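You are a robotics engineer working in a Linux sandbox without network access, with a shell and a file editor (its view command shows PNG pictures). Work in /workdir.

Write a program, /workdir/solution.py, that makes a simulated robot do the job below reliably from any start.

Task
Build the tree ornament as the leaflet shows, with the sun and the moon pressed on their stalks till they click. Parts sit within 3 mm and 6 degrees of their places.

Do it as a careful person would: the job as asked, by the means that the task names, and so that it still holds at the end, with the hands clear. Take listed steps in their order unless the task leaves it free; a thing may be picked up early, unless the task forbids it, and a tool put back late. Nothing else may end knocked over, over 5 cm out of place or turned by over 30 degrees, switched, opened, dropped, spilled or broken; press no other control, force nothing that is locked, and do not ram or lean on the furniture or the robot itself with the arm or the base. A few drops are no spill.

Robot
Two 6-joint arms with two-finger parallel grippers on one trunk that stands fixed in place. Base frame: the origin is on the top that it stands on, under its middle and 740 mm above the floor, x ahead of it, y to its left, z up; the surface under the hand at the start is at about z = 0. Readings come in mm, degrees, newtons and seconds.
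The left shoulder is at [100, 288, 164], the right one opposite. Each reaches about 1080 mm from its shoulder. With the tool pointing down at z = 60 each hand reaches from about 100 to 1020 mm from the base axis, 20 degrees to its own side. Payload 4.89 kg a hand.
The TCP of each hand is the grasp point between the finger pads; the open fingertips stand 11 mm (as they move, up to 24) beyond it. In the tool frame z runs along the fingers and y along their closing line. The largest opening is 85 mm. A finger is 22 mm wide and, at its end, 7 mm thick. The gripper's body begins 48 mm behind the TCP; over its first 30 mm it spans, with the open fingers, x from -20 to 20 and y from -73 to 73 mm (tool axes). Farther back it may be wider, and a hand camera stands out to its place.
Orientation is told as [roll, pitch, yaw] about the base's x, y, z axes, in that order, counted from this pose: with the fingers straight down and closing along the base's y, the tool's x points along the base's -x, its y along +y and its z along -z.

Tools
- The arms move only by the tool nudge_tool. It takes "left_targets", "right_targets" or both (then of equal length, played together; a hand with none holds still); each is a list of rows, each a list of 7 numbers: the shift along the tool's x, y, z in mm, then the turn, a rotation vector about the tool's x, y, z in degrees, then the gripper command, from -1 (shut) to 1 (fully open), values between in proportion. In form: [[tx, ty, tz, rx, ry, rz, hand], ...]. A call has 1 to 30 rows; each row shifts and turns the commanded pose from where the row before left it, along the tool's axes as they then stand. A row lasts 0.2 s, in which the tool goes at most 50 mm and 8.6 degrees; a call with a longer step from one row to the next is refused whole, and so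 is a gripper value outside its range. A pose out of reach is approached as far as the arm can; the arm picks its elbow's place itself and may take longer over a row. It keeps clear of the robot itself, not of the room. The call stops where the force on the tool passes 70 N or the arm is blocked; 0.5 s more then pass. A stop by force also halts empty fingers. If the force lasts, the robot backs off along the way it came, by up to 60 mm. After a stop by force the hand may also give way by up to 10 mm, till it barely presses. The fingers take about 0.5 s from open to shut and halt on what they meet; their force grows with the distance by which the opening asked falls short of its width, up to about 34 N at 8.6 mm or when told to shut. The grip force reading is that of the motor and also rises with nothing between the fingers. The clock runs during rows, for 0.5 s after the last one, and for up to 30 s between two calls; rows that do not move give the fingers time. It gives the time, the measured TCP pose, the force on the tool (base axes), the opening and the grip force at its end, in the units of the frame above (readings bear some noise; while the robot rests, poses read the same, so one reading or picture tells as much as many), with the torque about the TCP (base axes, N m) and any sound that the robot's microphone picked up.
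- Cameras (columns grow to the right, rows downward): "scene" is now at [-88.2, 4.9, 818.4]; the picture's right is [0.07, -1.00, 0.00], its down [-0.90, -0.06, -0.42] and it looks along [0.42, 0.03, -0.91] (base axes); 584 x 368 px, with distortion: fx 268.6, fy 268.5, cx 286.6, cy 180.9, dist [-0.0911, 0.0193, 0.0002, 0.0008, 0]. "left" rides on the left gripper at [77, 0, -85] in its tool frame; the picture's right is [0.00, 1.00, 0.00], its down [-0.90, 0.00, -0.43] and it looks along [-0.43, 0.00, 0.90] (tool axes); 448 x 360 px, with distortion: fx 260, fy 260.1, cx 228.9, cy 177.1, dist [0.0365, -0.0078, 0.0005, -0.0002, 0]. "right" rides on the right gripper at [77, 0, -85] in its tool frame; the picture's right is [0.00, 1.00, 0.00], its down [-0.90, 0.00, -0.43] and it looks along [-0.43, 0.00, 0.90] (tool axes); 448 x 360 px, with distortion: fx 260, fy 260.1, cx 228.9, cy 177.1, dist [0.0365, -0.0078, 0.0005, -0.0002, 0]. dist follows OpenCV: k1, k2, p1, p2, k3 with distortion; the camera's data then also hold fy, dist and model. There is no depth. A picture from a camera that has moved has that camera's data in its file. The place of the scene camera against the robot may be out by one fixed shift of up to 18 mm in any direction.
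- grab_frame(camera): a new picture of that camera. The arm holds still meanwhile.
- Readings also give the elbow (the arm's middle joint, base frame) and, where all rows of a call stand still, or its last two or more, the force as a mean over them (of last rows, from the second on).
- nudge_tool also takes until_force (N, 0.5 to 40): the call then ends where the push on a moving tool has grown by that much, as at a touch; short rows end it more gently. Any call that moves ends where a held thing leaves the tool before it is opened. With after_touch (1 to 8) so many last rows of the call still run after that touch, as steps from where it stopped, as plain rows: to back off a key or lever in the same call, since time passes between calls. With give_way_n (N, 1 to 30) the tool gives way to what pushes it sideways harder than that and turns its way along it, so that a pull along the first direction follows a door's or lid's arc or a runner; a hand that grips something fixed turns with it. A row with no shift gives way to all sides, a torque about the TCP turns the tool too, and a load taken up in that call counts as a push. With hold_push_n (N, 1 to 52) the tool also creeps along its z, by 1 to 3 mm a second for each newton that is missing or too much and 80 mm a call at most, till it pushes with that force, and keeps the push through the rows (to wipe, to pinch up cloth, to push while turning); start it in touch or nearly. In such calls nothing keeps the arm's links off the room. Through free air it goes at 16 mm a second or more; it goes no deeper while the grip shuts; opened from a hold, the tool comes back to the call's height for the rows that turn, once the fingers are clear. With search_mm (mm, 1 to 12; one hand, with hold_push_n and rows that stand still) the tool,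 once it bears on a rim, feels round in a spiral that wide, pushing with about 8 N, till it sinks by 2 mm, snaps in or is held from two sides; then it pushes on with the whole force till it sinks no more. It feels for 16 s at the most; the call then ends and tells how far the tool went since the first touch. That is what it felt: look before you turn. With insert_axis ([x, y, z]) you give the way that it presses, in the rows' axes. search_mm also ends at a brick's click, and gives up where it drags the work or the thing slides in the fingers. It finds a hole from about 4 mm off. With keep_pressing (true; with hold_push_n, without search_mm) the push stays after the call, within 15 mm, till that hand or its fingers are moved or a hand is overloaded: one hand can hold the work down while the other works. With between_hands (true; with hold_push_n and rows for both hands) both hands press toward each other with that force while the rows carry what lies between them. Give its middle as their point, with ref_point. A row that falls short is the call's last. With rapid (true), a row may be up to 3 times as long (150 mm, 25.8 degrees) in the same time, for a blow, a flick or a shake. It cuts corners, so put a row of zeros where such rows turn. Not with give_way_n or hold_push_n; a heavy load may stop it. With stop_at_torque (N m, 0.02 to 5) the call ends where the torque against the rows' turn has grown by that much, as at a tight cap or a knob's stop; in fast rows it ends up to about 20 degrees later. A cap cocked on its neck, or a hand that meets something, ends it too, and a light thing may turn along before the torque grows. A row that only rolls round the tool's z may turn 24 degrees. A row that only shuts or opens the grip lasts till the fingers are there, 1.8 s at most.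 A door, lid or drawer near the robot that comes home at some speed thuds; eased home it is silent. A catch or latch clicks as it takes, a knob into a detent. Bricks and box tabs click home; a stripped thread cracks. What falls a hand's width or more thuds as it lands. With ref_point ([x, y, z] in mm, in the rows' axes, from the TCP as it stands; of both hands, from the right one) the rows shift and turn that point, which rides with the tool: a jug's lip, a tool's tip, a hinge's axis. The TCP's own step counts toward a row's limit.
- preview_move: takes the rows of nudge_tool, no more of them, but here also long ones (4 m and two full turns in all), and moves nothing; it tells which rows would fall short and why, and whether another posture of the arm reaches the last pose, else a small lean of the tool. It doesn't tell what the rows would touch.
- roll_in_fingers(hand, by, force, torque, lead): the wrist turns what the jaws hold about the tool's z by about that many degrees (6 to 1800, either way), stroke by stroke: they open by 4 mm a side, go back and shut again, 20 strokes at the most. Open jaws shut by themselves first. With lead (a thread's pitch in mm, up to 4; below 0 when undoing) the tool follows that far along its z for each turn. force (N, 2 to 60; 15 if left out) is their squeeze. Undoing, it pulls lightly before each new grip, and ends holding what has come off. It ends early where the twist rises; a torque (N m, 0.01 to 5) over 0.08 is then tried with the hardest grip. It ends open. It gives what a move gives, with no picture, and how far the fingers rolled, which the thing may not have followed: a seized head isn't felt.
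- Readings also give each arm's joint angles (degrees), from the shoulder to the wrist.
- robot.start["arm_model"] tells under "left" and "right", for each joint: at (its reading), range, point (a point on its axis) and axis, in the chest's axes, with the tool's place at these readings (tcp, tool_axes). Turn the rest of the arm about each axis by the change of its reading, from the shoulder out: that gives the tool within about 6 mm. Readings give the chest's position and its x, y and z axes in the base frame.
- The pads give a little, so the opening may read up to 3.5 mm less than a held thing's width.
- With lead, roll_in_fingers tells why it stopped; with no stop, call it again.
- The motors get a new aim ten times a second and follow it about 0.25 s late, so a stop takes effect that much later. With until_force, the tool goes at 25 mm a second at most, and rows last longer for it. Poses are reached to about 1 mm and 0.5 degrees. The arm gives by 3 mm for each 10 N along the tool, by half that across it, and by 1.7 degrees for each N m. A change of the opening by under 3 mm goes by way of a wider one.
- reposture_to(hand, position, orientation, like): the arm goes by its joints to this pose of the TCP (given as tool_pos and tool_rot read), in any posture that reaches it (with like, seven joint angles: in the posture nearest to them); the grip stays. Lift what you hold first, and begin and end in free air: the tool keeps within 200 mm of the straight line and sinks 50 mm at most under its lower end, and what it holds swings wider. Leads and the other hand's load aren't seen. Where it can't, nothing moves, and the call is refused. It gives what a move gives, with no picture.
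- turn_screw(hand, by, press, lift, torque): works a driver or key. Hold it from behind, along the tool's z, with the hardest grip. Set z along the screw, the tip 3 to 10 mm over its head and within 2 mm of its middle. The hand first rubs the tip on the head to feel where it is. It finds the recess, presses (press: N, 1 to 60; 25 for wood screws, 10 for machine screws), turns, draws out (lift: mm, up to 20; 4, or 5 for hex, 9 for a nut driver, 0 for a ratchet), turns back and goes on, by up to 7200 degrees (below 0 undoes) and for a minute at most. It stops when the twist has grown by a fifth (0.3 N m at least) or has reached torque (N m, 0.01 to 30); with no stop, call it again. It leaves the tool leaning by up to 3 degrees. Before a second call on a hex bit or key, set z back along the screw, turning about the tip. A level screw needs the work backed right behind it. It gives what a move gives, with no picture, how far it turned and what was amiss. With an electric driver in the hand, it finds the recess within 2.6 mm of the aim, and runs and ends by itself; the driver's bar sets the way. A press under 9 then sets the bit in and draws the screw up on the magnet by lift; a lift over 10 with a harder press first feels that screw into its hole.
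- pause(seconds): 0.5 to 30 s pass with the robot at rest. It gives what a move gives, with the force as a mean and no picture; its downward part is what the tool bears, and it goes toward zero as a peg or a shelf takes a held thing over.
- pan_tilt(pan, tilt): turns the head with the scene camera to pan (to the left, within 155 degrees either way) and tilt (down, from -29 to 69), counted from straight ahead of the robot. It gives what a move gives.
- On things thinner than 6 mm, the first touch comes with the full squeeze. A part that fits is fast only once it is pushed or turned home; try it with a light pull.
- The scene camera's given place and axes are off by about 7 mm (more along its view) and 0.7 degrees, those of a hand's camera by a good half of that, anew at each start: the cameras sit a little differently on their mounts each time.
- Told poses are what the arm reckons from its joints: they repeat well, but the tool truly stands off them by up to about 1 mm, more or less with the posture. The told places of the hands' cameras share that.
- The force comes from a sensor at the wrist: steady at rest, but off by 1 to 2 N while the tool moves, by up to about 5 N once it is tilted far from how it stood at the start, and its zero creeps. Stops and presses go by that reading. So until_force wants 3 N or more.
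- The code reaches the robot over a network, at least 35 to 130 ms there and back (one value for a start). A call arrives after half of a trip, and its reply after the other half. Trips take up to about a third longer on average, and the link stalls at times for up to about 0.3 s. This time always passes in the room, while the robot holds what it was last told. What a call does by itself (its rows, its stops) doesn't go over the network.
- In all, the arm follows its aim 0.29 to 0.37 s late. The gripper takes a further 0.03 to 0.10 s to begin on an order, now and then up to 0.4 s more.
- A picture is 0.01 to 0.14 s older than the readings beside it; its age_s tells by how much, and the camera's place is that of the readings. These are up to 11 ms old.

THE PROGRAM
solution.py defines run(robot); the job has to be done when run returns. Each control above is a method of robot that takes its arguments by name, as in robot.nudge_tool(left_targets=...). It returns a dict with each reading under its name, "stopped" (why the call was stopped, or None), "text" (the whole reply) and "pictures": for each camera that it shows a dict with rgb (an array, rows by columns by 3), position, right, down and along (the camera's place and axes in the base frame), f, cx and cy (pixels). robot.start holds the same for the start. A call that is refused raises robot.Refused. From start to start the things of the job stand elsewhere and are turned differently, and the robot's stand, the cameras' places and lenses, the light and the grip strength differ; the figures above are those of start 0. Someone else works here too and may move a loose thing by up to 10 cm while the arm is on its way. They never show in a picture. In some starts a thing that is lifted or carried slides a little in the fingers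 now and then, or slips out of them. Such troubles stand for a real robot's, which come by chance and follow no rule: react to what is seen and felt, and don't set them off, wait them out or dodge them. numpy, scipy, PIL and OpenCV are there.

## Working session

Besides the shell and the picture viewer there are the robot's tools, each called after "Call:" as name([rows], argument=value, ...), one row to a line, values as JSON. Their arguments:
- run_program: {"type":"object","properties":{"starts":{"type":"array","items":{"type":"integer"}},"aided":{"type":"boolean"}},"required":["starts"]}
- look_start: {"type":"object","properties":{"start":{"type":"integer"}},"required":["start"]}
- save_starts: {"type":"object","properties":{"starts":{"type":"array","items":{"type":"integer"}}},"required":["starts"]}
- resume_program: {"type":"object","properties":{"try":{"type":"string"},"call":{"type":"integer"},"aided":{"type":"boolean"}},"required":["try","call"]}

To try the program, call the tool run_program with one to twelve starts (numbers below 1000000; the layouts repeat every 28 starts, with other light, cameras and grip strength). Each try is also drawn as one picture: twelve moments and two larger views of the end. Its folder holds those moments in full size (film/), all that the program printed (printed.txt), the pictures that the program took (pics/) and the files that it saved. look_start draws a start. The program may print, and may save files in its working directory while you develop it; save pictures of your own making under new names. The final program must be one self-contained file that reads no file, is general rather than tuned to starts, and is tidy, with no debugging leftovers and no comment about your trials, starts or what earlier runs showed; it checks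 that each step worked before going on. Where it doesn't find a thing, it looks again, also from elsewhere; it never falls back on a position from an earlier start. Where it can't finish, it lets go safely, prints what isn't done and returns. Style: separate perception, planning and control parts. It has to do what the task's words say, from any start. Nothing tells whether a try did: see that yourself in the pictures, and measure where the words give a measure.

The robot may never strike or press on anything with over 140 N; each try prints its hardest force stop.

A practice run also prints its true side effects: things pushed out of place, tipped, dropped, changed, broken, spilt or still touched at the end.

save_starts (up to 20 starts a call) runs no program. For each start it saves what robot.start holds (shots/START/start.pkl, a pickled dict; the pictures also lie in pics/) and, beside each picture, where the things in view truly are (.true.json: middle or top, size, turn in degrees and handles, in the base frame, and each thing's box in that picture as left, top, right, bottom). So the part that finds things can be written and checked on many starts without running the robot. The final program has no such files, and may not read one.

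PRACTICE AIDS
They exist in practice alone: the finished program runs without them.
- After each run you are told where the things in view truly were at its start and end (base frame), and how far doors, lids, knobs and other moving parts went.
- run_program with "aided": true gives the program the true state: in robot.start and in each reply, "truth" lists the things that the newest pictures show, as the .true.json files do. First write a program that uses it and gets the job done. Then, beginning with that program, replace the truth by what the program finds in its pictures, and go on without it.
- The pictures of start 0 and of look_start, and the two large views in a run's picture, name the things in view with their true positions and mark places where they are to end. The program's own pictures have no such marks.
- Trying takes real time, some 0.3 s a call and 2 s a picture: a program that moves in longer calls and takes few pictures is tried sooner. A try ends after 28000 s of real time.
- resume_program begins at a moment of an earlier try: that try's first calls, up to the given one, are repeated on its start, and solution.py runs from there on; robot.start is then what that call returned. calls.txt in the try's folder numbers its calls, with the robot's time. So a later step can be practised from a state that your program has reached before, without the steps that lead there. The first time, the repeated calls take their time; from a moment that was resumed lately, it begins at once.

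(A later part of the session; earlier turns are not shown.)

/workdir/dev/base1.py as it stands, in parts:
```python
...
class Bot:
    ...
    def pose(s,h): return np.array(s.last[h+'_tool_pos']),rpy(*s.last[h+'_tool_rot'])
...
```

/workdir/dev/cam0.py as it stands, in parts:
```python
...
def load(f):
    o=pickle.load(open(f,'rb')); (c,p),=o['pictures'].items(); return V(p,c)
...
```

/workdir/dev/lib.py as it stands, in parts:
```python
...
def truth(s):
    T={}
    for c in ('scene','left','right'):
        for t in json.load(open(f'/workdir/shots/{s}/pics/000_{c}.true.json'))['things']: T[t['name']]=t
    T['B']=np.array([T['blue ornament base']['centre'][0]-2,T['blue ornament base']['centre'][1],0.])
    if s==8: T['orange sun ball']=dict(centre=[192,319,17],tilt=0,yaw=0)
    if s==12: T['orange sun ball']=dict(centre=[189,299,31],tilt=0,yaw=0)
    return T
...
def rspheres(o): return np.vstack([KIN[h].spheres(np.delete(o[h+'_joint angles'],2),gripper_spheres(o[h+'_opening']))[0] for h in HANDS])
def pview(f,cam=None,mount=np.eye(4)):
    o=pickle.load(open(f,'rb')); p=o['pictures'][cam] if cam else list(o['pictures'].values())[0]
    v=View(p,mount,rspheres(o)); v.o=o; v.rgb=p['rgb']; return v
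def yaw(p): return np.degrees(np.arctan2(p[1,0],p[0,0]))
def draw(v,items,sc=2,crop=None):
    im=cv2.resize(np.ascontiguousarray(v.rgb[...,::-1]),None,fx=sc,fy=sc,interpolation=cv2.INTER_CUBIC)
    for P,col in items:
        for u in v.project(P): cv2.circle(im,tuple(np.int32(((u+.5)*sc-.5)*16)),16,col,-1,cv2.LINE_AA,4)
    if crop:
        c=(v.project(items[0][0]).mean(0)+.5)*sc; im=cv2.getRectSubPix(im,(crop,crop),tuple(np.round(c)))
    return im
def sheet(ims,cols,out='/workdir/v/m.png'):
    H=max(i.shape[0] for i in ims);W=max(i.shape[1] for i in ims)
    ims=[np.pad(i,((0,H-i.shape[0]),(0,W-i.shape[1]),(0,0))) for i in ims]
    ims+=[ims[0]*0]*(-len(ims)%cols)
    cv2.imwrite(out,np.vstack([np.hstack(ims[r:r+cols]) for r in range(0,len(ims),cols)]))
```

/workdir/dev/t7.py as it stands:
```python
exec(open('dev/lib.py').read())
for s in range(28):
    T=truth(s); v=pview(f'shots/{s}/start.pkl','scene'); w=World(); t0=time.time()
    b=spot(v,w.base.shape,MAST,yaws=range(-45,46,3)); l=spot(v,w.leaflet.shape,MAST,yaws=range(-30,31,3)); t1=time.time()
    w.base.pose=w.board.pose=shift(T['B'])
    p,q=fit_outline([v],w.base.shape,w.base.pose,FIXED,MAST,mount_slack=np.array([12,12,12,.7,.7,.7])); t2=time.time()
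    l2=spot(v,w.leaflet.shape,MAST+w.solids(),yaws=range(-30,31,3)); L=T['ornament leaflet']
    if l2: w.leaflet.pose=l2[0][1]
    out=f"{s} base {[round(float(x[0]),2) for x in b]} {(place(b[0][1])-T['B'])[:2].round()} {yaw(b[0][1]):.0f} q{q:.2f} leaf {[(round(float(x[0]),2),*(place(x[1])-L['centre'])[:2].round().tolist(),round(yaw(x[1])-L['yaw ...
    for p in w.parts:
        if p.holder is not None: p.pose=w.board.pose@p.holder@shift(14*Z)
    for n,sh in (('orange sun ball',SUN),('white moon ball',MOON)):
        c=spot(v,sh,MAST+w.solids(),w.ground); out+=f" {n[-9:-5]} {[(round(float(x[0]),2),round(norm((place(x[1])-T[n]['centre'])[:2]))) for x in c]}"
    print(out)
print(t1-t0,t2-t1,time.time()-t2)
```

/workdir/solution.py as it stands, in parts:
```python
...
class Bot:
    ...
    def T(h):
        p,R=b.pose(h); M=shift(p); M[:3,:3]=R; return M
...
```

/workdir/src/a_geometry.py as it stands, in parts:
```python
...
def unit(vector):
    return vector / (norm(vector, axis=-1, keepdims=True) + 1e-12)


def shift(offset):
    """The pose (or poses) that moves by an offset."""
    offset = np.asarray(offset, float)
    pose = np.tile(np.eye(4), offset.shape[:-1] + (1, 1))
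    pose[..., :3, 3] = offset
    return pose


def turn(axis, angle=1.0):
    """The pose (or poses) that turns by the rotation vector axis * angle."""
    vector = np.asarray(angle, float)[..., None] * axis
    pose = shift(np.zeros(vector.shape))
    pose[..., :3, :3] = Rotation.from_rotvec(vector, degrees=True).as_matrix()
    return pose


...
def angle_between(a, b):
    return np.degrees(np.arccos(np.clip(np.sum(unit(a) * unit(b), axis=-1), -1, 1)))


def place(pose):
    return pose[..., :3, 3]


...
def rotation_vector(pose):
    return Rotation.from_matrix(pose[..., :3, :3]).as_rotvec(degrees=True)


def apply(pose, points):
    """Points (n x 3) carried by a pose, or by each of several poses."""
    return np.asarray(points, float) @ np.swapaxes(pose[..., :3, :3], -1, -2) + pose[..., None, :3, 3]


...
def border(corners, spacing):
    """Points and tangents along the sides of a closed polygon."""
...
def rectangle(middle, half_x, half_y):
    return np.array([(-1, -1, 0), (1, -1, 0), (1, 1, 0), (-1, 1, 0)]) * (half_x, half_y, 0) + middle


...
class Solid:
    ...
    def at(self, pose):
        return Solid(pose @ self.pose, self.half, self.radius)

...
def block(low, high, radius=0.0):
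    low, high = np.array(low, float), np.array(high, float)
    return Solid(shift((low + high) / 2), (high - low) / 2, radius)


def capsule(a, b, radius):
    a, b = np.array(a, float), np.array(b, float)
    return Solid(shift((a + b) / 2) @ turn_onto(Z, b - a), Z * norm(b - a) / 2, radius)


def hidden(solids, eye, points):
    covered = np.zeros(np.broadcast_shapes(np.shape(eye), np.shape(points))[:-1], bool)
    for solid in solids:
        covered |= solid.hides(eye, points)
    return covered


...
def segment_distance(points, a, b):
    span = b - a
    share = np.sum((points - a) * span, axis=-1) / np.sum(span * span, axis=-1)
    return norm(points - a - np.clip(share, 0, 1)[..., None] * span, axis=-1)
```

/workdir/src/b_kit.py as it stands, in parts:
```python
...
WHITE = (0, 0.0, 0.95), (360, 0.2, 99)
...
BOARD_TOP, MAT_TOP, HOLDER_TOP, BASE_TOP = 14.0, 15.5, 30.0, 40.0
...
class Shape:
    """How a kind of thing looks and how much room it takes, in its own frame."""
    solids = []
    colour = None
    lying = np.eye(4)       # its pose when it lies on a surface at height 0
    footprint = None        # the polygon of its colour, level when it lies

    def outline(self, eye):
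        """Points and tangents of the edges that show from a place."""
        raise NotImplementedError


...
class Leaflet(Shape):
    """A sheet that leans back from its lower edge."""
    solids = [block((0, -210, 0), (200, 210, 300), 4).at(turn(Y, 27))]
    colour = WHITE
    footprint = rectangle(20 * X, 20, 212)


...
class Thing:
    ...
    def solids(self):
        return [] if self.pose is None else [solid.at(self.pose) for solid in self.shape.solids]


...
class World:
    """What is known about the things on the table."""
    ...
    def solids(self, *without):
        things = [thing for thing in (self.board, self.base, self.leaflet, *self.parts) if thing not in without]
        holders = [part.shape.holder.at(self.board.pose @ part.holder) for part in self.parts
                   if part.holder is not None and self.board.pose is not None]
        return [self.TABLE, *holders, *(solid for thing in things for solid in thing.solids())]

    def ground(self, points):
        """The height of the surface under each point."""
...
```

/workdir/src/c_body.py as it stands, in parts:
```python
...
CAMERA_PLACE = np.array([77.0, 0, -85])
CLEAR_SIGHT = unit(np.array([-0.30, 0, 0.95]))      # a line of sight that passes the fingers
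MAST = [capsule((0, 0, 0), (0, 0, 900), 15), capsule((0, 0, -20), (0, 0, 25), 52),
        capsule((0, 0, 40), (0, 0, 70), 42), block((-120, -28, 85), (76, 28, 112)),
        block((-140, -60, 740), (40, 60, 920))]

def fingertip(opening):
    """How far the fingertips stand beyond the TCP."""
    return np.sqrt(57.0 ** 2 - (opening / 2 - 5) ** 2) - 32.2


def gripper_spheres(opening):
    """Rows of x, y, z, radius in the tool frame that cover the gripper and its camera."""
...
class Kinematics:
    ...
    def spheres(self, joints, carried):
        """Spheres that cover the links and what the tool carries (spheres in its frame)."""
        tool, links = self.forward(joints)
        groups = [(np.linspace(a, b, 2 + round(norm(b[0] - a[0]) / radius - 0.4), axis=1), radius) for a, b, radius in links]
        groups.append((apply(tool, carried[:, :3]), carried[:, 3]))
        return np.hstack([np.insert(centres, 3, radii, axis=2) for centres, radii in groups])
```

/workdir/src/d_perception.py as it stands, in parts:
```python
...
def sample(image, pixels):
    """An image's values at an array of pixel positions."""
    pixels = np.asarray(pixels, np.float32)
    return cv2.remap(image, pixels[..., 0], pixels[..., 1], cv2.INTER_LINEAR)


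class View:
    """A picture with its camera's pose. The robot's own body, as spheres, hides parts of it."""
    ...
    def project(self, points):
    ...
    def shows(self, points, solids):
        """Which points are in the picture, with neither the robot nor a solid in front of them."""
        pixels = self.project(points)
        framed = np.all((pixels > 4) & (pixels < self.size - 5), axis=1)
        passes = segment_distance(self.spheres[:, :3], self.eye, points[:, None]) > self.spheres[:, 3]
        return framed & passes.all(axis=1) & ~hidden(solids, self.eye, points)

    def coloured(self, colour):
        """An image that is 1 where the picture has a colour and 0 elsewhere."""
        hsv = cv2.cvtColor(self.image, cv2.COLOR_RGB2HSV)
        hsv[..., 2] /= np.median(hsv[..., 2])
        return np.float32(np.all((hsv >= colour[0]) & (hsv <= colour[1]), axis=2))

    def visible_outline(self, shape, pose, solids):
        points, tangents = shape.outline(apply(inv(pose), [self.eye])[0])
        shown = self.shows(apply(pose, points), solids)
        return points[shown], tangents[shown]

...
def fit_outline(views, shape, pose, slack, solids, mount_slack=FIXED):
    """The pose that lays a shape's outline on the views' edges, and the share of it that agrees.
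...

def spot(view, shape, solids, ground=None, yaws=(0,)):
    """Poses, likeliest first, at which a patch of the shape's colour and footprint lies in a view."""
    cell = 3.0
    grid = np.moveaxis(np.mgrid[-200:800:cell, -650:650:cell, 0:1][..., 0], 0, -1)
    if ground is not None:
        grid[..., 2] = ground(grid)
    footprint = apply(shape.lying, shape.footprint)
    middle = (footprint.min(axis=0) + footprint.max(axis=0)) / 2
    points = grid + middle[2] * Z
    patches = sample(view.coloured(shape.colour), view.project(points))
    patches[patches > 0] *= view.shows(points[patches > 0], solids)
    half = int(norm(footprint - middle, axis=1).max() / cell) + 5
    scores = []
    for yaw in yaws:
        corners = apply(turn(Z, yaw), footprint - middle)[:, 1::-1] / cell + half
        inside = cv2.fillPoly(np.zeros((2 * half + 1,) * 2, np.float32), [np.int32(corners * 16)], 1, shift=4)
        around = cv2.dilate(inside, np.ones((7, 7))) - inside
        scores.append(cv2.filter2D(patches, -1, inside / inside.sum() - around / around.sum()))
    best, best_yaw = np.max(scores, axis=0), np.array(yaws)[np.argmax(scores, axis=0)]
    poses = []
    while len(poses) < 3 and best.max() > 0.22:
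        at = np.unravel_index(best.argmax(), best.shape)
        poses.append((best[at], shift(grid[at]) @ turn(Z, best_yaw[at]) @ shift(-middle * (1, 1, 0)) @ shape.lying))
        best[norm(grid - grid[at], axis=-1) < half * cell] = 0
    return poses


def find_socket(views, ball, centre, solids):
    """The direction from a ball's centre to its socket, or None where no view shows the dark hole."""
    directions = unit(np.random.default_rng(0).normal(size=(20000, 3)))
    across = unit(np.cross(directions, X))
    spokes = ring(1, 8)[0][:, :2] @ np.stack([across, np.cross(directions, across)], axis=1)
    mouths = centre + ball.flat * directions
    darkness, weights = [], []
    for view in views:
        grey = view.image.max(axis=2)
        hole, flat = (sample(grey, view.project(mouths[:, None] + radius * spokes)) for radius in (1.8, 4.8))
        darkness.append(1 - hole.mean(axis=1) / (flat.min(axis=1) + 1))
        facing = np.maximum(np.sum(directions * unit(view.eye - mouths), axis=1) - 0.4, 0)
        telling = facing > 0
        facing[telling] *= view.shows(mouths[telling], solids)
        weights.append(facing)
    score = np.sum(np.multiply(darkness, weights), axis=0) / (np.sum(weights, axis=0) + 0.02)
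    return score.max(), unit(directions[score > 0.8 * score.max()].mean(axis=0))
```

View /workdir/v/m.png

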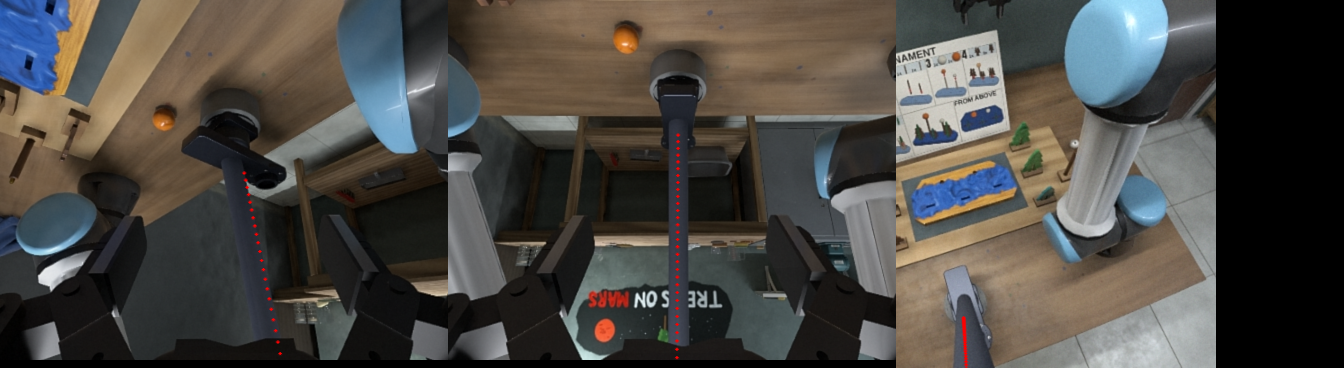

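```bash
cd /workdir && cat > dev/ed.py <<'E'
def sub(f,a,b,n=1):
    p='/workdir/src/'+f; s=open(p).read()
    assert s.count(a)>=1,('missing',f,a[:60]); assert n==0 or s.count(a)==n,('count',s.count(a),a[:60])
    open(p,'w').write(s.replace(a,b))
def between(f,a,b,new):
    p='/workdir/src/'+f; s=open(p).read(); i=s.index(a); j=s.index(b,i+1) if b else len(s)
    open(p,'w').write(s[:i]+new+s[j:])
E
python - <<'E'
exec(open('/workdir/dev/ed.py').read())
between('c_body.py','MAST = [','def fingertip','''MAST = [capsule((0, 0, -20), (0, 0, 25), 52), capsule((0, 0, 40), (0, 0, 70), 42),
        block((-120, -28, 85), (76, 28, 112)), capsule((0, 0, 100), (-165, 0, 800), 22),
        block((-200, -60, 760), (-40, 60, 900))]


''')
sub('c_body.py','''        groups = [(np.linspace(a, b, 2 + round(norm(b[0] - a[0]) / radius - 0.4), axis=1), radius) for a, b, radius in links]
''','''        groups = [(np.linspace(a, b, 2 + round(norm(b[0] - a[0])) // radius, axis=1), radius)
                  for a, b, radius in links]
''')
sub('b_kit.py','''    footprint = None        # the polygon of its colour, level when it lies

    def outline(self, eye):
        """Points and tangents of the edges that show from a place."""
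        raise NotImplementedError
''','''    patch = None            # the flat polygon that shows its colour when it lies
    grain = 3.0             # how finely that patch has to be sought

    def outline(self, eye):
        """Points and tangents of the edges that show from a place."""
        raise NotImplementedError

    def probes(self):
        """Points just inside and just outside the border of the patch."""
        points, tangents = border(self.patch, 3 * self.grain)
        normal = unit(np.cross(self.patch, np.roll(self.patch, -1, axis=0)).sum(axis=0))
        outward = 1.6 * self.grain * np.cross(tangents, normal)
        return points - outward, points + outward
''')
sub('b_kit.py','footprint','patch',0)
sub('b_kit.py','    patch = rectangle(BASE_TOP * Z, 42, 142)\n','    patch = rectangle(BASE_TOP * Z, 42, 142)\n    grain = 5.0\n')
sub('b_kit.py','''    solids = [block((0, -210, 0), (200, 210, 300), 4).at(turn(Y, 27))]
    colour = WHITE
    patch = rectangle(20 * X, 20, 212)
''','''    solids = [block((0, -210, -200), (300, 210, 0), 5).at(turn(Y, -63))]
    colour = WHITE
    patch = apply(turn(Y, -63), rectangle(149 * X, 149, 210))
    grain = 7.0
''')
between('d_perception.py','def spot(','def find_socket','''def spot(view, shape, solids, ground=None, yaws=(0,)):
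    """Up to three poses, the likeliest first, in which a view shows the shape's coloured patch."""
    mask = view.coloured(shape.colour)
    inner, outer = (apply(shape.lying, points) for points in shape.probes())
    middle = inner.mean(axis=0)
    grid = np.moveaxis(np.mgrid[-150:800:shape.grain, -600:600:shape.grain, 0:1][..., 0], 0, -1)
    grid[..., 2] = middle[2] + (ground(grid) if ground else 0)
    places = grid[sample(cv2.dilate(mask, np.ones((5, 5))), view.project(grid)) > 0]
    places = places[view.shows(places, solids)]
    if len(places) == 0:
        return []
    scores = []
    for yaw in yaws:
        inside, outside = (sample(mask, view.project(places[:, None] + apply(turn(Z, yaw), points - middle)))
                           for points in (inner, outer))
        scores.append(inside.mean(axis=1) - 1.5 * outside.mean(axis=1))
    scores, poses = np.array(scores), []
    while len(poses) < 3 and scores.max() > 0.3:
        row, column = np.unravel_index(scores.argmax(), scores.shape)
        near = norm(places - places[column], axis=1) < norm(outer - middle, axis=1).max()
        centre = places[near & (scores[row] > 0.95 * scores.max())].mean(axis=0)
        poses.append((scores.max(), shift(centre) @ turn(Z, yaws[row]) @ shift(-middle) @ shape.lying))
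        scores[:, near] = 0
    return poses


''')
sub('d_perception.py','''        passes = segment_distance(self.spheres[:, :3], self.eye, points[:, None]) > self.spheres[:, 3]
        return framed & passes.all(axis=1) & ~hidden(solids, self.eye, points)
''','''        centres, radii = self.spheres[:, :3] - self.eye, 1.15 * self.spheres[:, 3]
        along = unit(points - self.eye) @ centres.T
        between = (along > 0) & (along < norm(points - self.eye, axis=1)[:, None])
        struck = between & (np.sum(centres ** 2, axis=1) - along ** 2 < radii ** 2)
        return framed & ~struck.any(axis=1) & ~hidden(solids, self.eye, points)
''')
s=open('/workdir/dev/lib.py').read()
s=s.replace("""    T['B']=np.array([T['blue ornament base']['centre'][0]-2,T['blue ornament base']['centre'][1],0.])
""","""    for n,o in (('blue ornament base',(2,0)),('teal resin tree half',(-90,-210)),('short wooden tree half',(-90,210))):
        if n in T: T['B']=np.array([T[n]['centre'][0]-o[0],T[n]['centre'][1]-o[1],0.])
""")
open('/workdir/dev/lib.py','w').write(s)
E
python dev/t7.py
```

```text
0 base [0.85, 0.39, 0.31] [10. 18.] 0 q0.99 leaf [(0.94, -91.0, 0.0, 0)]  sun [(0.99, 0)] moon [(1.0, 2), (0.41, 406), (0.33, 407)]
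1 base [0.75, 0.38, 0.34] [17. -2.] 0 q0.97 leaf [(0.88, -91.0, 0.0, -1), (0.32, -656.0, -515.0, -31)]  sun [(0.99, 2)] moon [(1.0, 2), (0.59, 434), (0.51, 780)]
2 base [0.87, 0.36] [10. -0.] 3 q0.98 leaf [(0.87, -92.0, -4.0, 2)]  sun [(1.0, 2), (0.37, 524)] moon [(0.93, 1), (0.46, 590), (0.45, 597)]
3 base [0.89, 0.39] [ -5. -10.] 0 q0.96 leaf [(0.88, -92.0, 4.0, -2)]  sun [(1.0, 1)] moon [(0.95, 1), (0.65, 386), (0.51, 415)]
4 base [0.8, 0.37, 0.31] [13. -7.] 0 q1.00 leaf [(0.85, -90.0, -2.0, 0)]  sun [(1.0, 0)] moon [(1.0, 3), (0.59, 285), (0.48, 310)]
5 base [0.89, 0.4, 0.3] [5. 5.] 0 q0.98 leaf [(0.93, -94.0, -10.0, 1)]  sun [(0.99, 1)] moon [(0.62, 836), (0.49, 876), (0.44, 905)]
6 base [0.81, 0.35, 0.31] [ 7. -2.] 3 q1.00 leaf [(0.88, -90.0, -4.0, 0)]  sun [(0.95, 1)] moon [(0.94, 1), (0.93, 436), (0.67, 280)]
7 base [0.84, 0.35, 0.31] [ 12. -15.] 0 q0.97 leaf [(0.96, -91.0, -2.0, -1)]  sun [(1.0, 1), (0.46, 455), (0.46, 402)] moon [(0.4, 391), (0.36, 411)]
8 base [0.89, 0.43, 0.31] [10. -5.] 0 q0.97 leaf [(0.83, -91.0, -0.0, 0)]  sun [] moon [(0.99, 1), (0.48, 399), (0.47, 194)]
9 base [0.84, 0.38] [ 2. -8.] 0 q0.97 leaf [(0.84, -91.0, -7.0, 2)]  sun [(1.0, 2)] moon [(1.0, 8), (0.81, 16), (0.53, 269)]
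10 base [0.8, 0.35, 0.33] [ 20. -15.] 3 q0.99 leaf [(0.93, -94.0, 2.0, 1), (0.42, -794.0, 310.0, 1)]  sun [(0.93, 4), (0.56, 689), (0.47, 715)] moon [(0.87, 2), (0.46, 241), (0.35, 846)]
11 base [0.87, 0.4] [0. 5.] 3 q0.96 leaf [(0.92, -94.0, 5.0, -1)]  sun [(1.0, 1)] moon [(1.0, 4), (0.6, 391), (0.53, 311)]
12 base [0.77, 0.39, 0.31] [ -1. -19.] 0 q0.98 leaf [(0.88, -94.0, 6.0, -1)]  sun [] moon [(0.84, 346), (0.81, 1), (0.8, 396)]
13 base [0.85, 0.36, 0.3] [-8. -0.] 0 q0.99 leaf [(0.87, -91.0, 1.0, -1)]  sun [(0.7, 3)] moon [(1.0, 0), (0.38, 312), (0.37, 396)]
14 base [0.88, 0.39] [5. 5.] 3 q0.98 leaf [(0.84, -88.0, -2.0, -1)]  sun [(1.0, 1)] moon [(1.0, 1), (0.58, 482), (0.44, 574)]
15 base [0.76, 0.35] [15. 28.] 3 q0.97 leaf [(0.87, -91.0, -2.0, -2)]  sun [(1.0, 1), (0.42, 742)] moon [(0.99, 2), (0.45, 346), (0.39, 422)]
16 base [0.92, 0.4] [ -5. -10.] 0 q1.00 leaf [(0.85, -90.0, -5.0, 1)]  sun [(0.87, 2)] moon [(1.0, 2), (0.47, 97), (0.42, 378)]
17 base [0.84, 0.34] [ 5. -5.] 0 q0.97 leaf [(0.85, -91.0, -6.0, -1)]  sun [(1.0, 2)] moon [(1.0, 1), (0.61, 511), (0.47, 544)]
18 base [0.79, 0.38, 0.32] [  5. -10.] 0 q0.97 leaf [(0.89, -92.0, -8.0, 1), (0.31, 158.0, 85.0, -11)]  sun [(0.97, 2), (0.32, 377)] moon [(1.0, 1), (0.57, 795), (0.51, 814)]
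19 base [0.88, 0.37, 0.31] [10. -0.] 0 q0.98 leaf [(0.88, -91.0, 4.0, -2)]  sun [(1.0, 1)] moon [(0.97, 3), (0.51, 387), (0.5, 362)]
20 base [0.9, 0.36] [10. -5.] 3 q0.99 leaf [(0.84, -90.0, -4.0, -1)]  sun [(1.0, 2)] moon [(0.45, 351), (0.36, 332), (0.34, 250)]
21 base [0.83, 0.39, 0.32] [ 20. -10.] 0 q1.00 leaf [(0.86, -89.0, -6.0, 1)]  sun [(0.98, 3)] moon [(0.96, 1), (0.77, 144), (0.63, 323)]
22 base [0.9, 0.35] [0. 5.] 0 q0.97 leaf [(0.81, -93.0, 1.0, 1), (0.31, 156.0, 68.0, -8)]  sun [(1.0, 4)] moon [(0.42, 428), (0.39, 420), (0.32, 326)]
23 base [0.87, 0.34] [20. 10.] 3 q0.98 leaf [(0.92, -93.0, 8.0, -1), (0.31, 168.0, 85.0, -10)]  sun [(1.0, 2)] moon [(1.0, 6), (0.79, 350), (0.35, 472)]
24 base [0.87, 0.38] [5. 5.] 0 q0.97 leaf [(0.83, -92.0, 7.0, 1)]  sun [(1.0, 1), (0.36, 712)] moon [(0.52, 360), (0.41, 439), (0.33, 550)]
25 base [0.91, 0.38] [ 8. -0.] 0 q0.99 leaf [(0.89, -95.0, 4.0, -4)]  sun [(1.0, 1), (0.32, 503)] moon [(0.65, 278), (0.51, 399), (0.45, 13)]
26 base [0.82, 0.35, 0.32] [ 18. -10.] 0 q0.98 leaf [(0.9, -90.0, -2.0, 1)]  sun [(1.0, 2)] moon [(1.0, 1), (0.54, 753), (0.46, 392)]
27 base [0.81, 0.38, 0.3] [20. -2.] 0 q0.97 leaf [(0.91, -90.0, 0.0, 1)]  sun [(0.92, 1), (0.31, 358)] moon [(1.0, 1), (0.58, 873), (0.49, 462)]
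1.2547860145568848 0.0780789852142334 1.2963781356811523
```

```bash
cd /workdir && cat > dev/t9.py <<'E'
exec(open('dev/lib.py').read())
M={}
for run,s,sets in (('005_start2',2,{'r':[['-45_10','0_-15','90_0'],['-90_0','0_0','90_15'],['-135_10','45_0']],'l':[['-45_0','0_-15','90_0'],['-90_0','0_0','45_10']]}),('008_start6',6,{'r':[['-60','0','90'],['-60','90']],'l':[['-60','0','90'],['-60','90']]})):
    B=truth(s)['B']
    for h,L in sets.items():
        for names in L:
            vs=[pview(f'runs/{run}/cal_{h}_{n}.pkl') for n in names]; w=World(); t0=time.time()
            sp=spot(vs[0],w.base.shape,MAST,yaws=range(-45,46,3)); t1=time.time()
            p,q=fit_outline(vs,w.base.shape,sp[0][1],SPOTTED*[1,1,1,.3,.3,1],MAST,MOUNTED); t2=time.time(); w.base.pose=p
            pb,qb=fit_outline(vs,w.board.shape,p,MEASURED,MAST+w.base.solids())
            M.setdefault((s,h),(vs[0].mount,p,pb))
            print(s,h,f'spot {sp[0][0]:.2f}',(place(sp[0][1])-B)[:2].round(),'mount',place(vs[0].mount),rotation_vector(vs[0].mount),'base',place(p)-B,rotation_vector(p),f'q{q:.2f} board',place(pb)-B,f'{yaw(pb):.2f} q{qb:.2f} t {t1-t0:.1f} {t2-t1:.1f}')
pickle.dump(M,open('dev/M.pkl','wb'))
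E
python dev/t9.py
```

```text
Traceback (most recent call last):
  File "/workdir/dev/t9.py", line 7, in <module>
    vs=[pview(f'runs/{run}/cal_{h}_{n}.pkl') for n in names]; w=World(); t0=time.time()
        ~~~~~^^^^^^^^^^^^^^^^^^^^^^^^^^^^^^^
  File "<string>", line 18, in pview
  File "<string>", line 15, in rspheres
KeyError: 'right_joint angles'
```

```bash
cd /workdir && python - <<'E'
s=open('/workdir/dev/lib.py').read()
s=s.replace("""    v=View(p,mount,rspheres(o)); v.o=o""","""    if 'right_joint angles' in o: sp=rspheres(o)
    else:
        v=View(p,mount,np.zeros((0,4))); C=shift(CAMERA_PLACE); C[:3,:3]=np.c_[[0,1,0],[-.903,0,-.43],[-.43,0,.903]]
        sp=gripper_spheres(85); sp[:,:3]=apply(v.told@inv(C),sp[:,:3])
    v=View(p,mount,sp); v.o=o""")
open('/workdir/dev/lib.py','w').write(s)
E
python dev/t9.py
```

```text
2 r spot 0.66 [0. 7.] mount [-1.62  0.04  2.17] [-0.33 -0.09  0.37] base [0.68 0.63 0.2 ] [-0.   -0.09  0.14] q0.96 board [0.54 1.   0.03] 0.16 q0.96 t 0.2 0.2
2 r spot 0.71 [ 5. -0.] mount [-1.8   0.62  0.71] [-0.35 -0.07  0.14] base [0.61 0.76 1.64] [ 0.04 -0.04  0.38] q0.97 board [0.49 0.61 1.62] 0.38 q0.94 t 0.1 0.2
2 r spot 0.62 [3. 3.] mount [-2.21  0.51  2.04] [-0.24  0.04  0.06] base [0.58 0.37 0.37] [ 0.04 -0.07  0.5 ] q0.97 board [0.63 0.38 0.36] 0.51 q0.98 t 0.1 0.1
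2 l spot 0.72 [ 0. -0.] mount [ 0.77  0.73 -7.23] [-0.07 -0.14 -0.78] base [0.21 0.62 0.19] [-0.05 -0.12  0.43] q0.96 board [ 0.1   0.78 -0.15] 0.44 q0.96 t 0.2 0.2
2 l spot 0.70 [ 0. -0.] mount [ 1.78  0.52 -6.59] [-0.05 -0.38 -0.28] base [-0.02  0.8  -0.25] [ 0.   -0.02 -0.12] q0.95 board [-0.04  0.63 -0.47] -0.13 q0.98 t 0.2 0.2
6 r spot 0.72 [0. 5.] mount [-1.78  1.64 -7.86] [-0.33  0.17  0.19] base [ 0.18  0.24 -0.35] [ 0.11 -0.06  0.2 ] q0.95 board [ 0.06  0.42 -0.52] 0.25 q0.95 t 0.2 0.2
6 r spot 0.72 [0. 5.] mount [-1.89  1.28 -6.7 ] [-0.28  0.2   0.11] base [ 0.2   0.26 -1.76] [ 0.09 -0.07  0.27] q0.97 board [ 0.19  0.53 -1.78] 0.31 q0.98 t 0.2 0.1
6 l spot 0.82 [0. 2.] mount [ 0.67 -0.69 -0.57] [-0.18 -0.28 -0.18] base [ 0.72 -0.5   0.6 ] [ 0.1  -0.15 -0.27] q0.94 board [ 0.56 -0.68  0.18] -0.23 q0.96 t 0.2 0.2
6 l spot 0.82 [0. 2.] mount [ 0.49 -0.71 -0.17] [-0.14 -0.23 -0.15] base [ 0.76 -0.5   0.1 ] [ 0.11 -0.21 -0.29] q0.97 board [ 0.64 -0.72 -0.27] -0.24 q0.96 t 0.2 0.1
```

```bash
cd /workdir && cat > dev/t10.py <<'E'
exec(open('dev/lib.py').read())
M=pickle.load(open('dev/M.pkl','rb')); ims=[]
for run,s in (('005_start2',2),('008_start6',6)):
  T=truth(s)
  for f in sorted(glob.glob(f'runs/{run}/*.pkl')):
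    n=os.path.basename(f)[:-4]
    if re_skip:=any(k in n for k in ('grip','own','face','side','scene','mast','x')): continue
    o=pickle.load(open(f,'rb')); cam=list(o['pictures'])[0]
    if cam=='scene': continue
    m,pb,pbo=M[s,cam[0]]; v=pview(f,mount=m); w=World(); w.base.pose=pb; w.board.pose=pbo
    for p in w.parts:
        if p.holder is not None: p.pose=w.board.pose@p.holder@shift(14*Z)
    for p in w.parts:
        if p.pose is None: continue
        sol=MAST+w.solids(p); P=v.visible_outline(p.shape,p.pose,sol)[0]
        if len(P)<0.6*len(p.shape.outline(X)[0]) or norm(v.eye-place(p.pose))>330: continue
        q,sh=fit_outline([v],p.shape,p.pose@shift([.7,-.7,0])@turn(X+Y,2),STANDING,sol)
        q0,sh0=fit_outline([v],p.shape,p.pose@shift([-45,40,0]),STANDING,sol)
        d=inv(p.pose)@q; print(s,n,p.name,(v.eye-place(p.pose)).round(),place(d).round(1),rotation_vector(d).round(1),f'{sh:.2f} wrong {sh0:.2f}')
        ims.append(draw(v,[(apply(q,v.visible_outline(p.shape,q,sol)[0]),(0,255,255))],1.5,200))
sheet(ims[:24],6)
E
python dev/t10.py
```

```text
2 green_pre teal resin half [ 96. -77. 182.] [-0.7 -0.9  0.4] [-0.6 -0.7  0.9] 0.78 wrong 0.19
2 green_pre left resin half [  1. -77. 182.] [-2.6 -0.5  0.1] [-0.8  0.9  2.9] 0.84 wrong 0.23
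2 green_pre right resin half [-94. -77. 181.] [ 0.1 -0.6 -0.7] [-0.5  0.4 -0.7] 0.76 wrong 0.17
2 long_pre long stalk [-77.  -3. 188.] [ 0.8 -1.  -1.3] [-0.  -0.1  0.1] 0.91 wrong 0.27
2 long_pre teal resin half [-27. -87. 188.] [-1.2 -0.6 -1. ] [-1.1  0.3 -0.2] 0.75 wrong 0.00
2 sun0 short wooden half [-198.  -53.  203.] [ 0.8  0.5 -1.2] [-0.   2.1  0. ] 0.78 wrong 0.09
2 sun150 short wooden half [-199.  -66.  200.] [ 0.5  0.6 -0.9] [-0.1  1.8 -0.1] 0.76 wrong 0.18
2 sun90 short wooden half [-199.  -66.  200.] [ 0.6  0.6 -1. ] [-0.2  1.7 -0.3] 0.77 wrong 0.19
2 teal_pre teal resin half [  1. -76. 149.] [-2.  -0.2 -0.5] [-1.2  1.1  2.2] 0.85 wrong 0.26
6 green right resin half [-146.   -3.  178.] [ 1.6 -1.  -2.4] [0.  2.5 0. ] 0.77 wrong 0.21
6 pin short stalk [150.   2. 171.] [ 0.3 -0.4 -3.9] [-0.2  1.6 -0.1] 0.38 wrong 0.18
6 pin short wooden half [200.  87. 171.] [-0.5 -0.3 -0.4] [ 0.3  2.3 -2.8] 0.63 wrong 0.15
6 pin right wooden half [105.  87. 171.] [-1.9 -0.6 -1.5] [ 1.3 -1.  -1. ] 0.57 wrong 0.19
6 teal teal resin half [-107.   -2.  189.] [ 0.2 -0.3 -1. ] [-0.2  1.8 -0.1] 0.73 wrong 0.05
6 teal left resin half [-202.   -3.  188.] [ 0.4 -0.4 -2.7] [-0.1  3.9 -0.2] 0.71 wrong 0.23
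```

View /workdir/v/m.png

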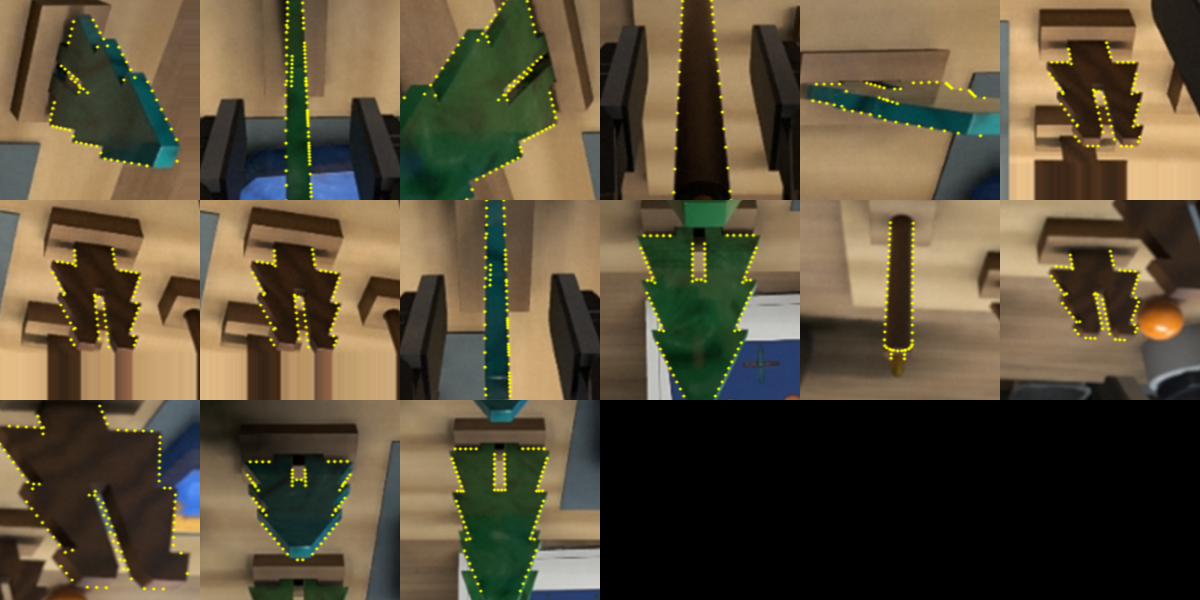

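```bash
cd /workdir && cat > dev/t11.py <<'E'
exec(open('dev/lib.py').read())
M=pickle.load(open('dev/M.pkl','rb')); ims=[]
def world(s,h):
    m,pb,pbo=M[s,h]; w=World(); w.base.pose=pb; w.board.pose=pbo
    for p in w.parts:
        if p.holder is not None: p.pose=w.board.pose@p.holder@shift(14*Z)
    return w,m
for run,s,n,name in (('008_start6',6,'pin','short stalk'),('008_start6',6,'pin','right wooden half'),('008_start6',6,'teal','teal resin half'),('008_start6',6,'green','right resin half'),('005_start2',2,'sun0','short wooden half'),('005_start2',2,'green_pre','teal resin half')):
    f=f'runs/{run}/{n}.pkl'; cam=list(pickle.load(open(f,'rb'))['pictures'])[0]; w,m=world(s,cam[0]); v=pview(f,mount=m)
    p=[p for p in w.parts if p.name==name][0]; P=apply(p.pose,v.visible_outline(p.shape,p.pose,MAST+w.solids(p))[0])
    ext=np.ptp(v.project(P),axis=0).max()
    ims.append(draw(v,[(P,(0,255,255))],330/ext,420))
sheet(ims,3)
E
python dev/t11.py && echo ok
```

```text
ok
```

View /workdir/v/m.png

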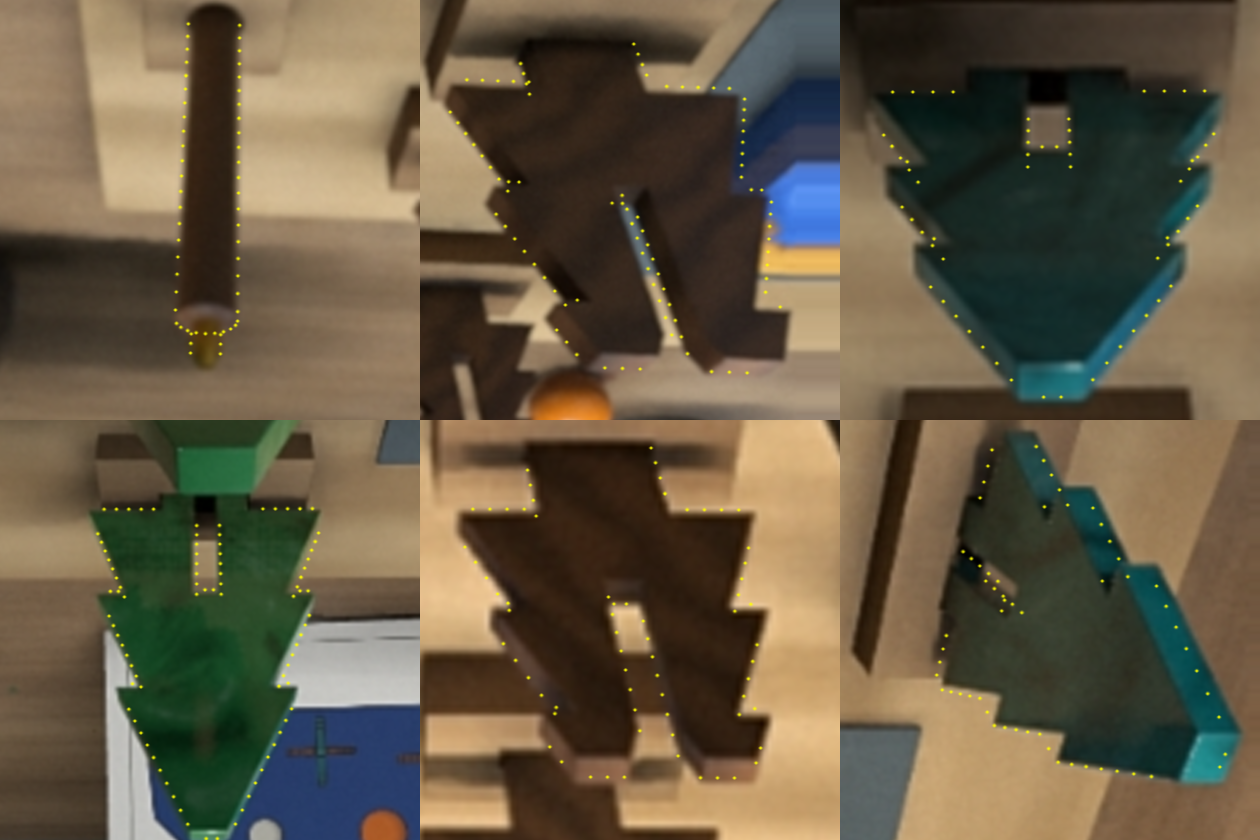

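```bash
cd /workdir && cat > dev/t12.py <<'E'
exec(open('dev/lib.py').read())
M=pickle.load(open('dev/M.pkl','rb')); ims=[]
def blob(v,ball):
    n,l,st,c=cv2.connectedComponentsWithStats(cv2.morphologyEx(np.uint8(v.coloured(ball.colour)),cv2.MORPH_OPEN,np.ones((5,5))))
    return c,st
for run,s in (('005_start2',2),('008_start6',6)):
  T=truth(s)
  for f in sorted(glob.glob(f'runs/{run}/*.pkl')):
    n=os.path.basename(f)[:-4]; o=pickle.load(open(f,'rb')); cam=list(o['pictures'])[0]
    if cam=='scene': continue
    m,pb,pbo=M[s,cam[0]]; v=pview(f,mount=m); w=World(); w.base.pose=pb; w.board.pose=pbo
    for name,ball in (('orange sun ball',SUN),('white moon ball',MOON)):
        t=[t for t in o.get('truth',[]) if t['name']==name and 'box' in t]
        if not t: continue
        c=np.array(t[0]['centre']); 
        if t[0]['tilt']<10: c=c+(ball.radius-ball.flat)/2*Z
        if norm(c-v.eye)>260 or not v.shows(c[None],[])[0] and 'own' not in n and 'face' not in n: continue
        held=c[2]>60
        q,sh=fit_outline([v],ball,shift(c+(np.array([2,-2,1]) if held else np.array([6,-5,1]))),HELD if held else SPOTTED,w.solids()); t0=time.time()
        q0,sh0=fit_outline([v],ball,shift(c+[45,0,0]),SPOTTED,w.solids()); t0=time.time()
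        sc,d=find_socket([v],ball,place(q),w.solids())
        print(s,n,name,(v.eye-c).round(),(place(q)-c).round(1),f'{sh:.2f} wrong {sh0:.2f} socket {sc:.2f} tilt {angle_between(d,-Z):.0f} true',t[0]['tilt'],f'{time.time()-t0:.2f}')
        ims.append(draw(v,[(apply(q,v.visible_outline(ball,q,w.solids())[0]),(0,255,255)),([place(q)+ball.flat*d],(255,0,255))],2,200))
sheet(ims[:24],6)
E
python dev/t12.py && echo ok
```

```text
Traceback (most recent call last):
  File "/workdir/dev/t12.py", line 24, in <module>
    sheet(ims[:24],6)
    ~~~~~^^^^^^^^^^^^
  File "<string>", line 32, in sheet
ValueError: max() iterable argument is empty
```

```bash
cd /workdir && sed -i "s/ and 'box' in t\]/]/" dev/t12.py && python dev/t12.py && echo ok
```

```text
2 cal_r_-135_10 white moon ball [-69.  76. 231.] [ 1.   0.4 -2.8] 0.63 wrong 0.15 socket 0.00 tilt nan true 0 0.06
2 cal_r_90_0 white moon ball [-110.  -65.  218.] [ 0.6  0.9 -1.9] 0.78 wrong 0.37 socket 0.06 tilt 154 true 0 0.05
2 sun0 orange sun ball [-55. -42. 199.] [-1.6  1.1 -0.7] 0.70 wrong 0.17 socket 0.00 tilt 129 true 87 0.05
2 sun150 orange sun ball [-55. -56. 196.] [-1.5  1.4 -1.7] 0.62 wrong 0.18 socket 0.01 tilt 128 true 87 0.04
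2 sun90 orange sun ball [-55. -56. 196.] [-1.5  1.4 -1.8] 0.63 wrong 0.18 socket 0.01 tilt 133 true 87 0.05
6 cal_l_90 white moon ball [-117.  -17.  219.] [ 1.5 -1.  -1.6] 0.69 wrong 0.35 socket 0.02 tilt 157 true 0 0.05
6 moon_face-45 white moon ball [   1. -173.   22.] [-0.4 -1.7 -0.1] 0.97 wrong 0.25 socket 0.73 tilt 49 true 45 0.04
6 moon_face-70 white moon ball [   2. -169.   16.] [-0.  -1.5 -0.6] 0.98 wrong 0.22 socket 0.75 tilt 71 true 70 0.04
6 moon_own white moon ball [-78.  -0.  99.] [-0.4 -1.   0.1] 0.93 wrong 0.23 socket 0.00 tilt nan true 0 0.05
6 sun_face-45 orange sun ball [   3. -176.   19.] [ 0.6 -1.5 -0.4] 0.98 wrong 0.29 socket 0.73 tilt 47 true 45 0.05
6 sun_face-70 orange sun ball [   2. -174.   15.] [-0.1 -2.7 -0.4] 0.96 wrong 0.38 socket 0.77 tilt 71 true 70 0.05
6 sun_own orange sun ball [-78.  -0.  95.] [5.6 9.6 1.2] 0.28 wrong 0.13 socket 0.29 tilt 134 true 0 0.04
ok/workdir/src/d_perception.py:203: RuntimeWarning: Mean of empty slice.
  return score.max(), unit(directions[score > 0.8 * score.max()].mean(axis=0))
numpy/_core/_methods.py:136: RuntimeWarning: invalid value encountered in divide
  ret = um.true_divide(
<string>:27: RuntimeWarning: invalid value encountered in cast
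```

View /workdir/v/m.png

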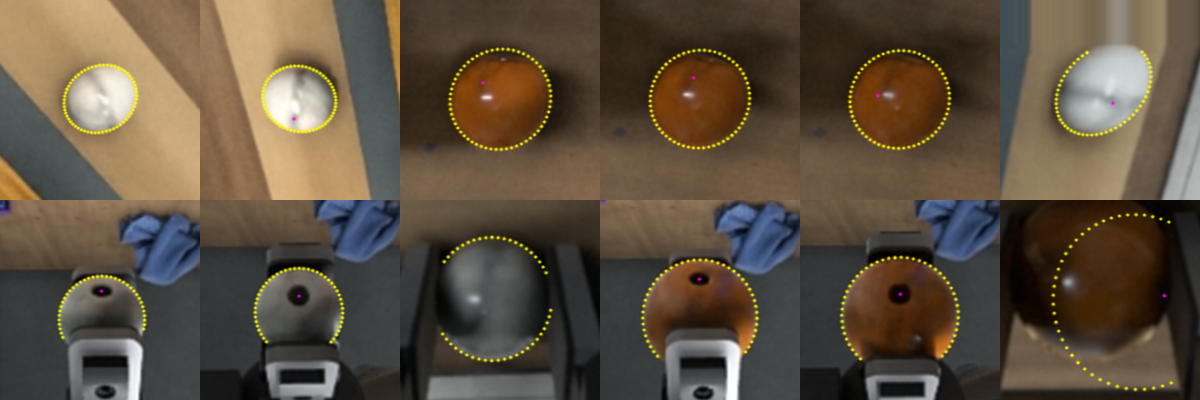

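```bash
cd /workdir && ls runs/007_start7; cat runs/007_start*/printed.txt runs/007_start*/log.txt runs/008_start6/log.txt 2>/dev/null | grep -i -E "snap|search|sank|stopped" | sed -E 's/T\[.*rel\[[^]]*\]//' | cut -c1-330 | awk '{k=$0; gsub(/[-0-9.]+/,"",k); k=substr(k,length(k)-70); if(c[k]++<2) print}' | head -20; grep -n "search_mm\|until_force" runs/007_start7/solution.py
```

```text
calls.txt
film
film.png
log.txt
pics
printed.txt
solution.py
11 insert r 18.8 [326.5, 68.4, 140.0] [0.1, 0.0, 0.0] F [-0.2, -0.1, 0.7] op 11.8 43.8  stopped in row 6 (right hand): the force on the tool changed by as much as was asked; the commanded pose now lies on the row's line, as far along as the tool got
22 insert l 42.4 [327.1, -28.3, 105.1] [-0.1, -0.1, -89.9] F [0.1, 0.6, 0.5] op 11.8 43.9  stopped in row 6 (left hand): the force on the tool changed by as much as was asked; the commanded pose now lies on the row's line, as far along as the tool got
63 search l 129.8 [267.8, 114.3, 121.2] [-0.3, 0.7, -90.7] F [-2.4, 5.5, 7.0] op 5.9 42.9  the left tool went since the first touch: [0.8, -1.6, -0.2]
23 search l 56.5 [378.1, -131.2, 102.1] [-0.2, 0.2, -90.5] F [-1.5, 3.3, 7.4] op 12.0 19.8  the left tool went since the first touch: [0.7, -2.5, -2.5]
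57 search l 136.1 [308.3, -79.2, 96.7] [0.9, 0.8, -90.1] F [0.2, -0.5, 1.2] op 6.0 18.8  the left tool went since the first touch: [-1.0, 2.2, -15.0] stopped in row 3 (left hand): it sank and bears again, or is held from two sides; the commanded pose is now the measured one
12 search r 37.9 [329.6, 16.3, 139.5] [0.6, -0.2, 0.2] F [0.8, 2.5, 6.4] op 11.9 41.9  the right tool went since the first touch: [1.5, -2.0, -0.6]
78 search r 189.9 [266.2, 62.6, 153.3] [0.5, 0.0, -0.8] F [0.6, 1.6, 6.9] op 5.9 40.8  the right tool went since the first touch: [0.5, -2.3, 0.2]
73:        b.way(h,[(up(src),R),(src+Z*20,R)],grip=g,tag='over'); b.go(h,src,step=7,until_force=8,tag='down'); b.go(h,grip=-1,tag='shut')
77:        o=b.go(h,dst-Z*4,step=5,until_force=6,tag='insert')
78:        if b.pose(h)[0][2]>dst[2]+2 and not ball: b.go(h,still=2,hold_push_n=8,search_mm=3,tag='search')
```

```bash
cd /workdir && grep -h -i -o ".\{0,200\}snap.\{0,200\}" runs/*/log.txt runs/*/printed.txt runs/*/calls.txt 2>/dev/null | head -4; grep -h -E "insert|search" runs/007_start7/log.txt | sed -E 's/T\[.*rel/rel/; s/\(.*//' | cut -c1-170; head -8 runs/007_start7/calls.txt | cut -c1-200
```

```text
34 insert l 97.0 [327.8, 17.0, 187.4] [0.1, 0.3, 90.1] F [-0.1, 1.0, 1.4] op 37.2 22.2 T[328.0, 17.0, 178.0] y-174.0 t1 rel[-0.  -0.2  9.4] heard: snap stopped in row 7 (left hand): the force on the tool changed by as much as was asked; the commanded pose now lies on the row's line, as far along as the tool got
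52 insert l 123.5 [327.0, -78.3, 148.2] [-0.1, 0.2, 89.8] F [0.4, 0.3, 1.8] op 27.5 22.0 T[327.0, -78.0, 133.0] y108.0 t0 rel[-0.4  0.  15.2] heard: snap stopped in row 7 (left hand): the force on the tool changed by as much as was asked; the commanded pose now lies on the row's line, as far along as the tool got
32 insert l 61.6 [326.3, 68.6, 189.0] [-0.2, -0.2, 90.0] F [-0.2, 0.9, 0.6] op 36.3 43.7 T[327.0, 68.0, 178.0] y101.0 t0 rel[ 0.6 -0.7 11. ] heard: snap stopped in row 5 (left hand): the force on the tool changed by as much as was asked; the commanded pose now lies on the row's line, as far along as the tool got
34 insert r 76.8 [375.5, -30.1, 189.8] [0.1, 0.1, 90.0] F [0.0, -0.5, 0.5] op 37.2 19.4 T[375.0, -31.0, 178.0] y-63.0 t1 rel[ 0.9  0.5 11.8] heard: snap stopped in row 5 (right hand): the force on the tool changed by as much as was asked; the commanded pose now lies on the row's line, as far along as the tool got
1 2.2 s nudge_tool
2 4.8 s nudge_tool
3 4.9 s grab_frame
```

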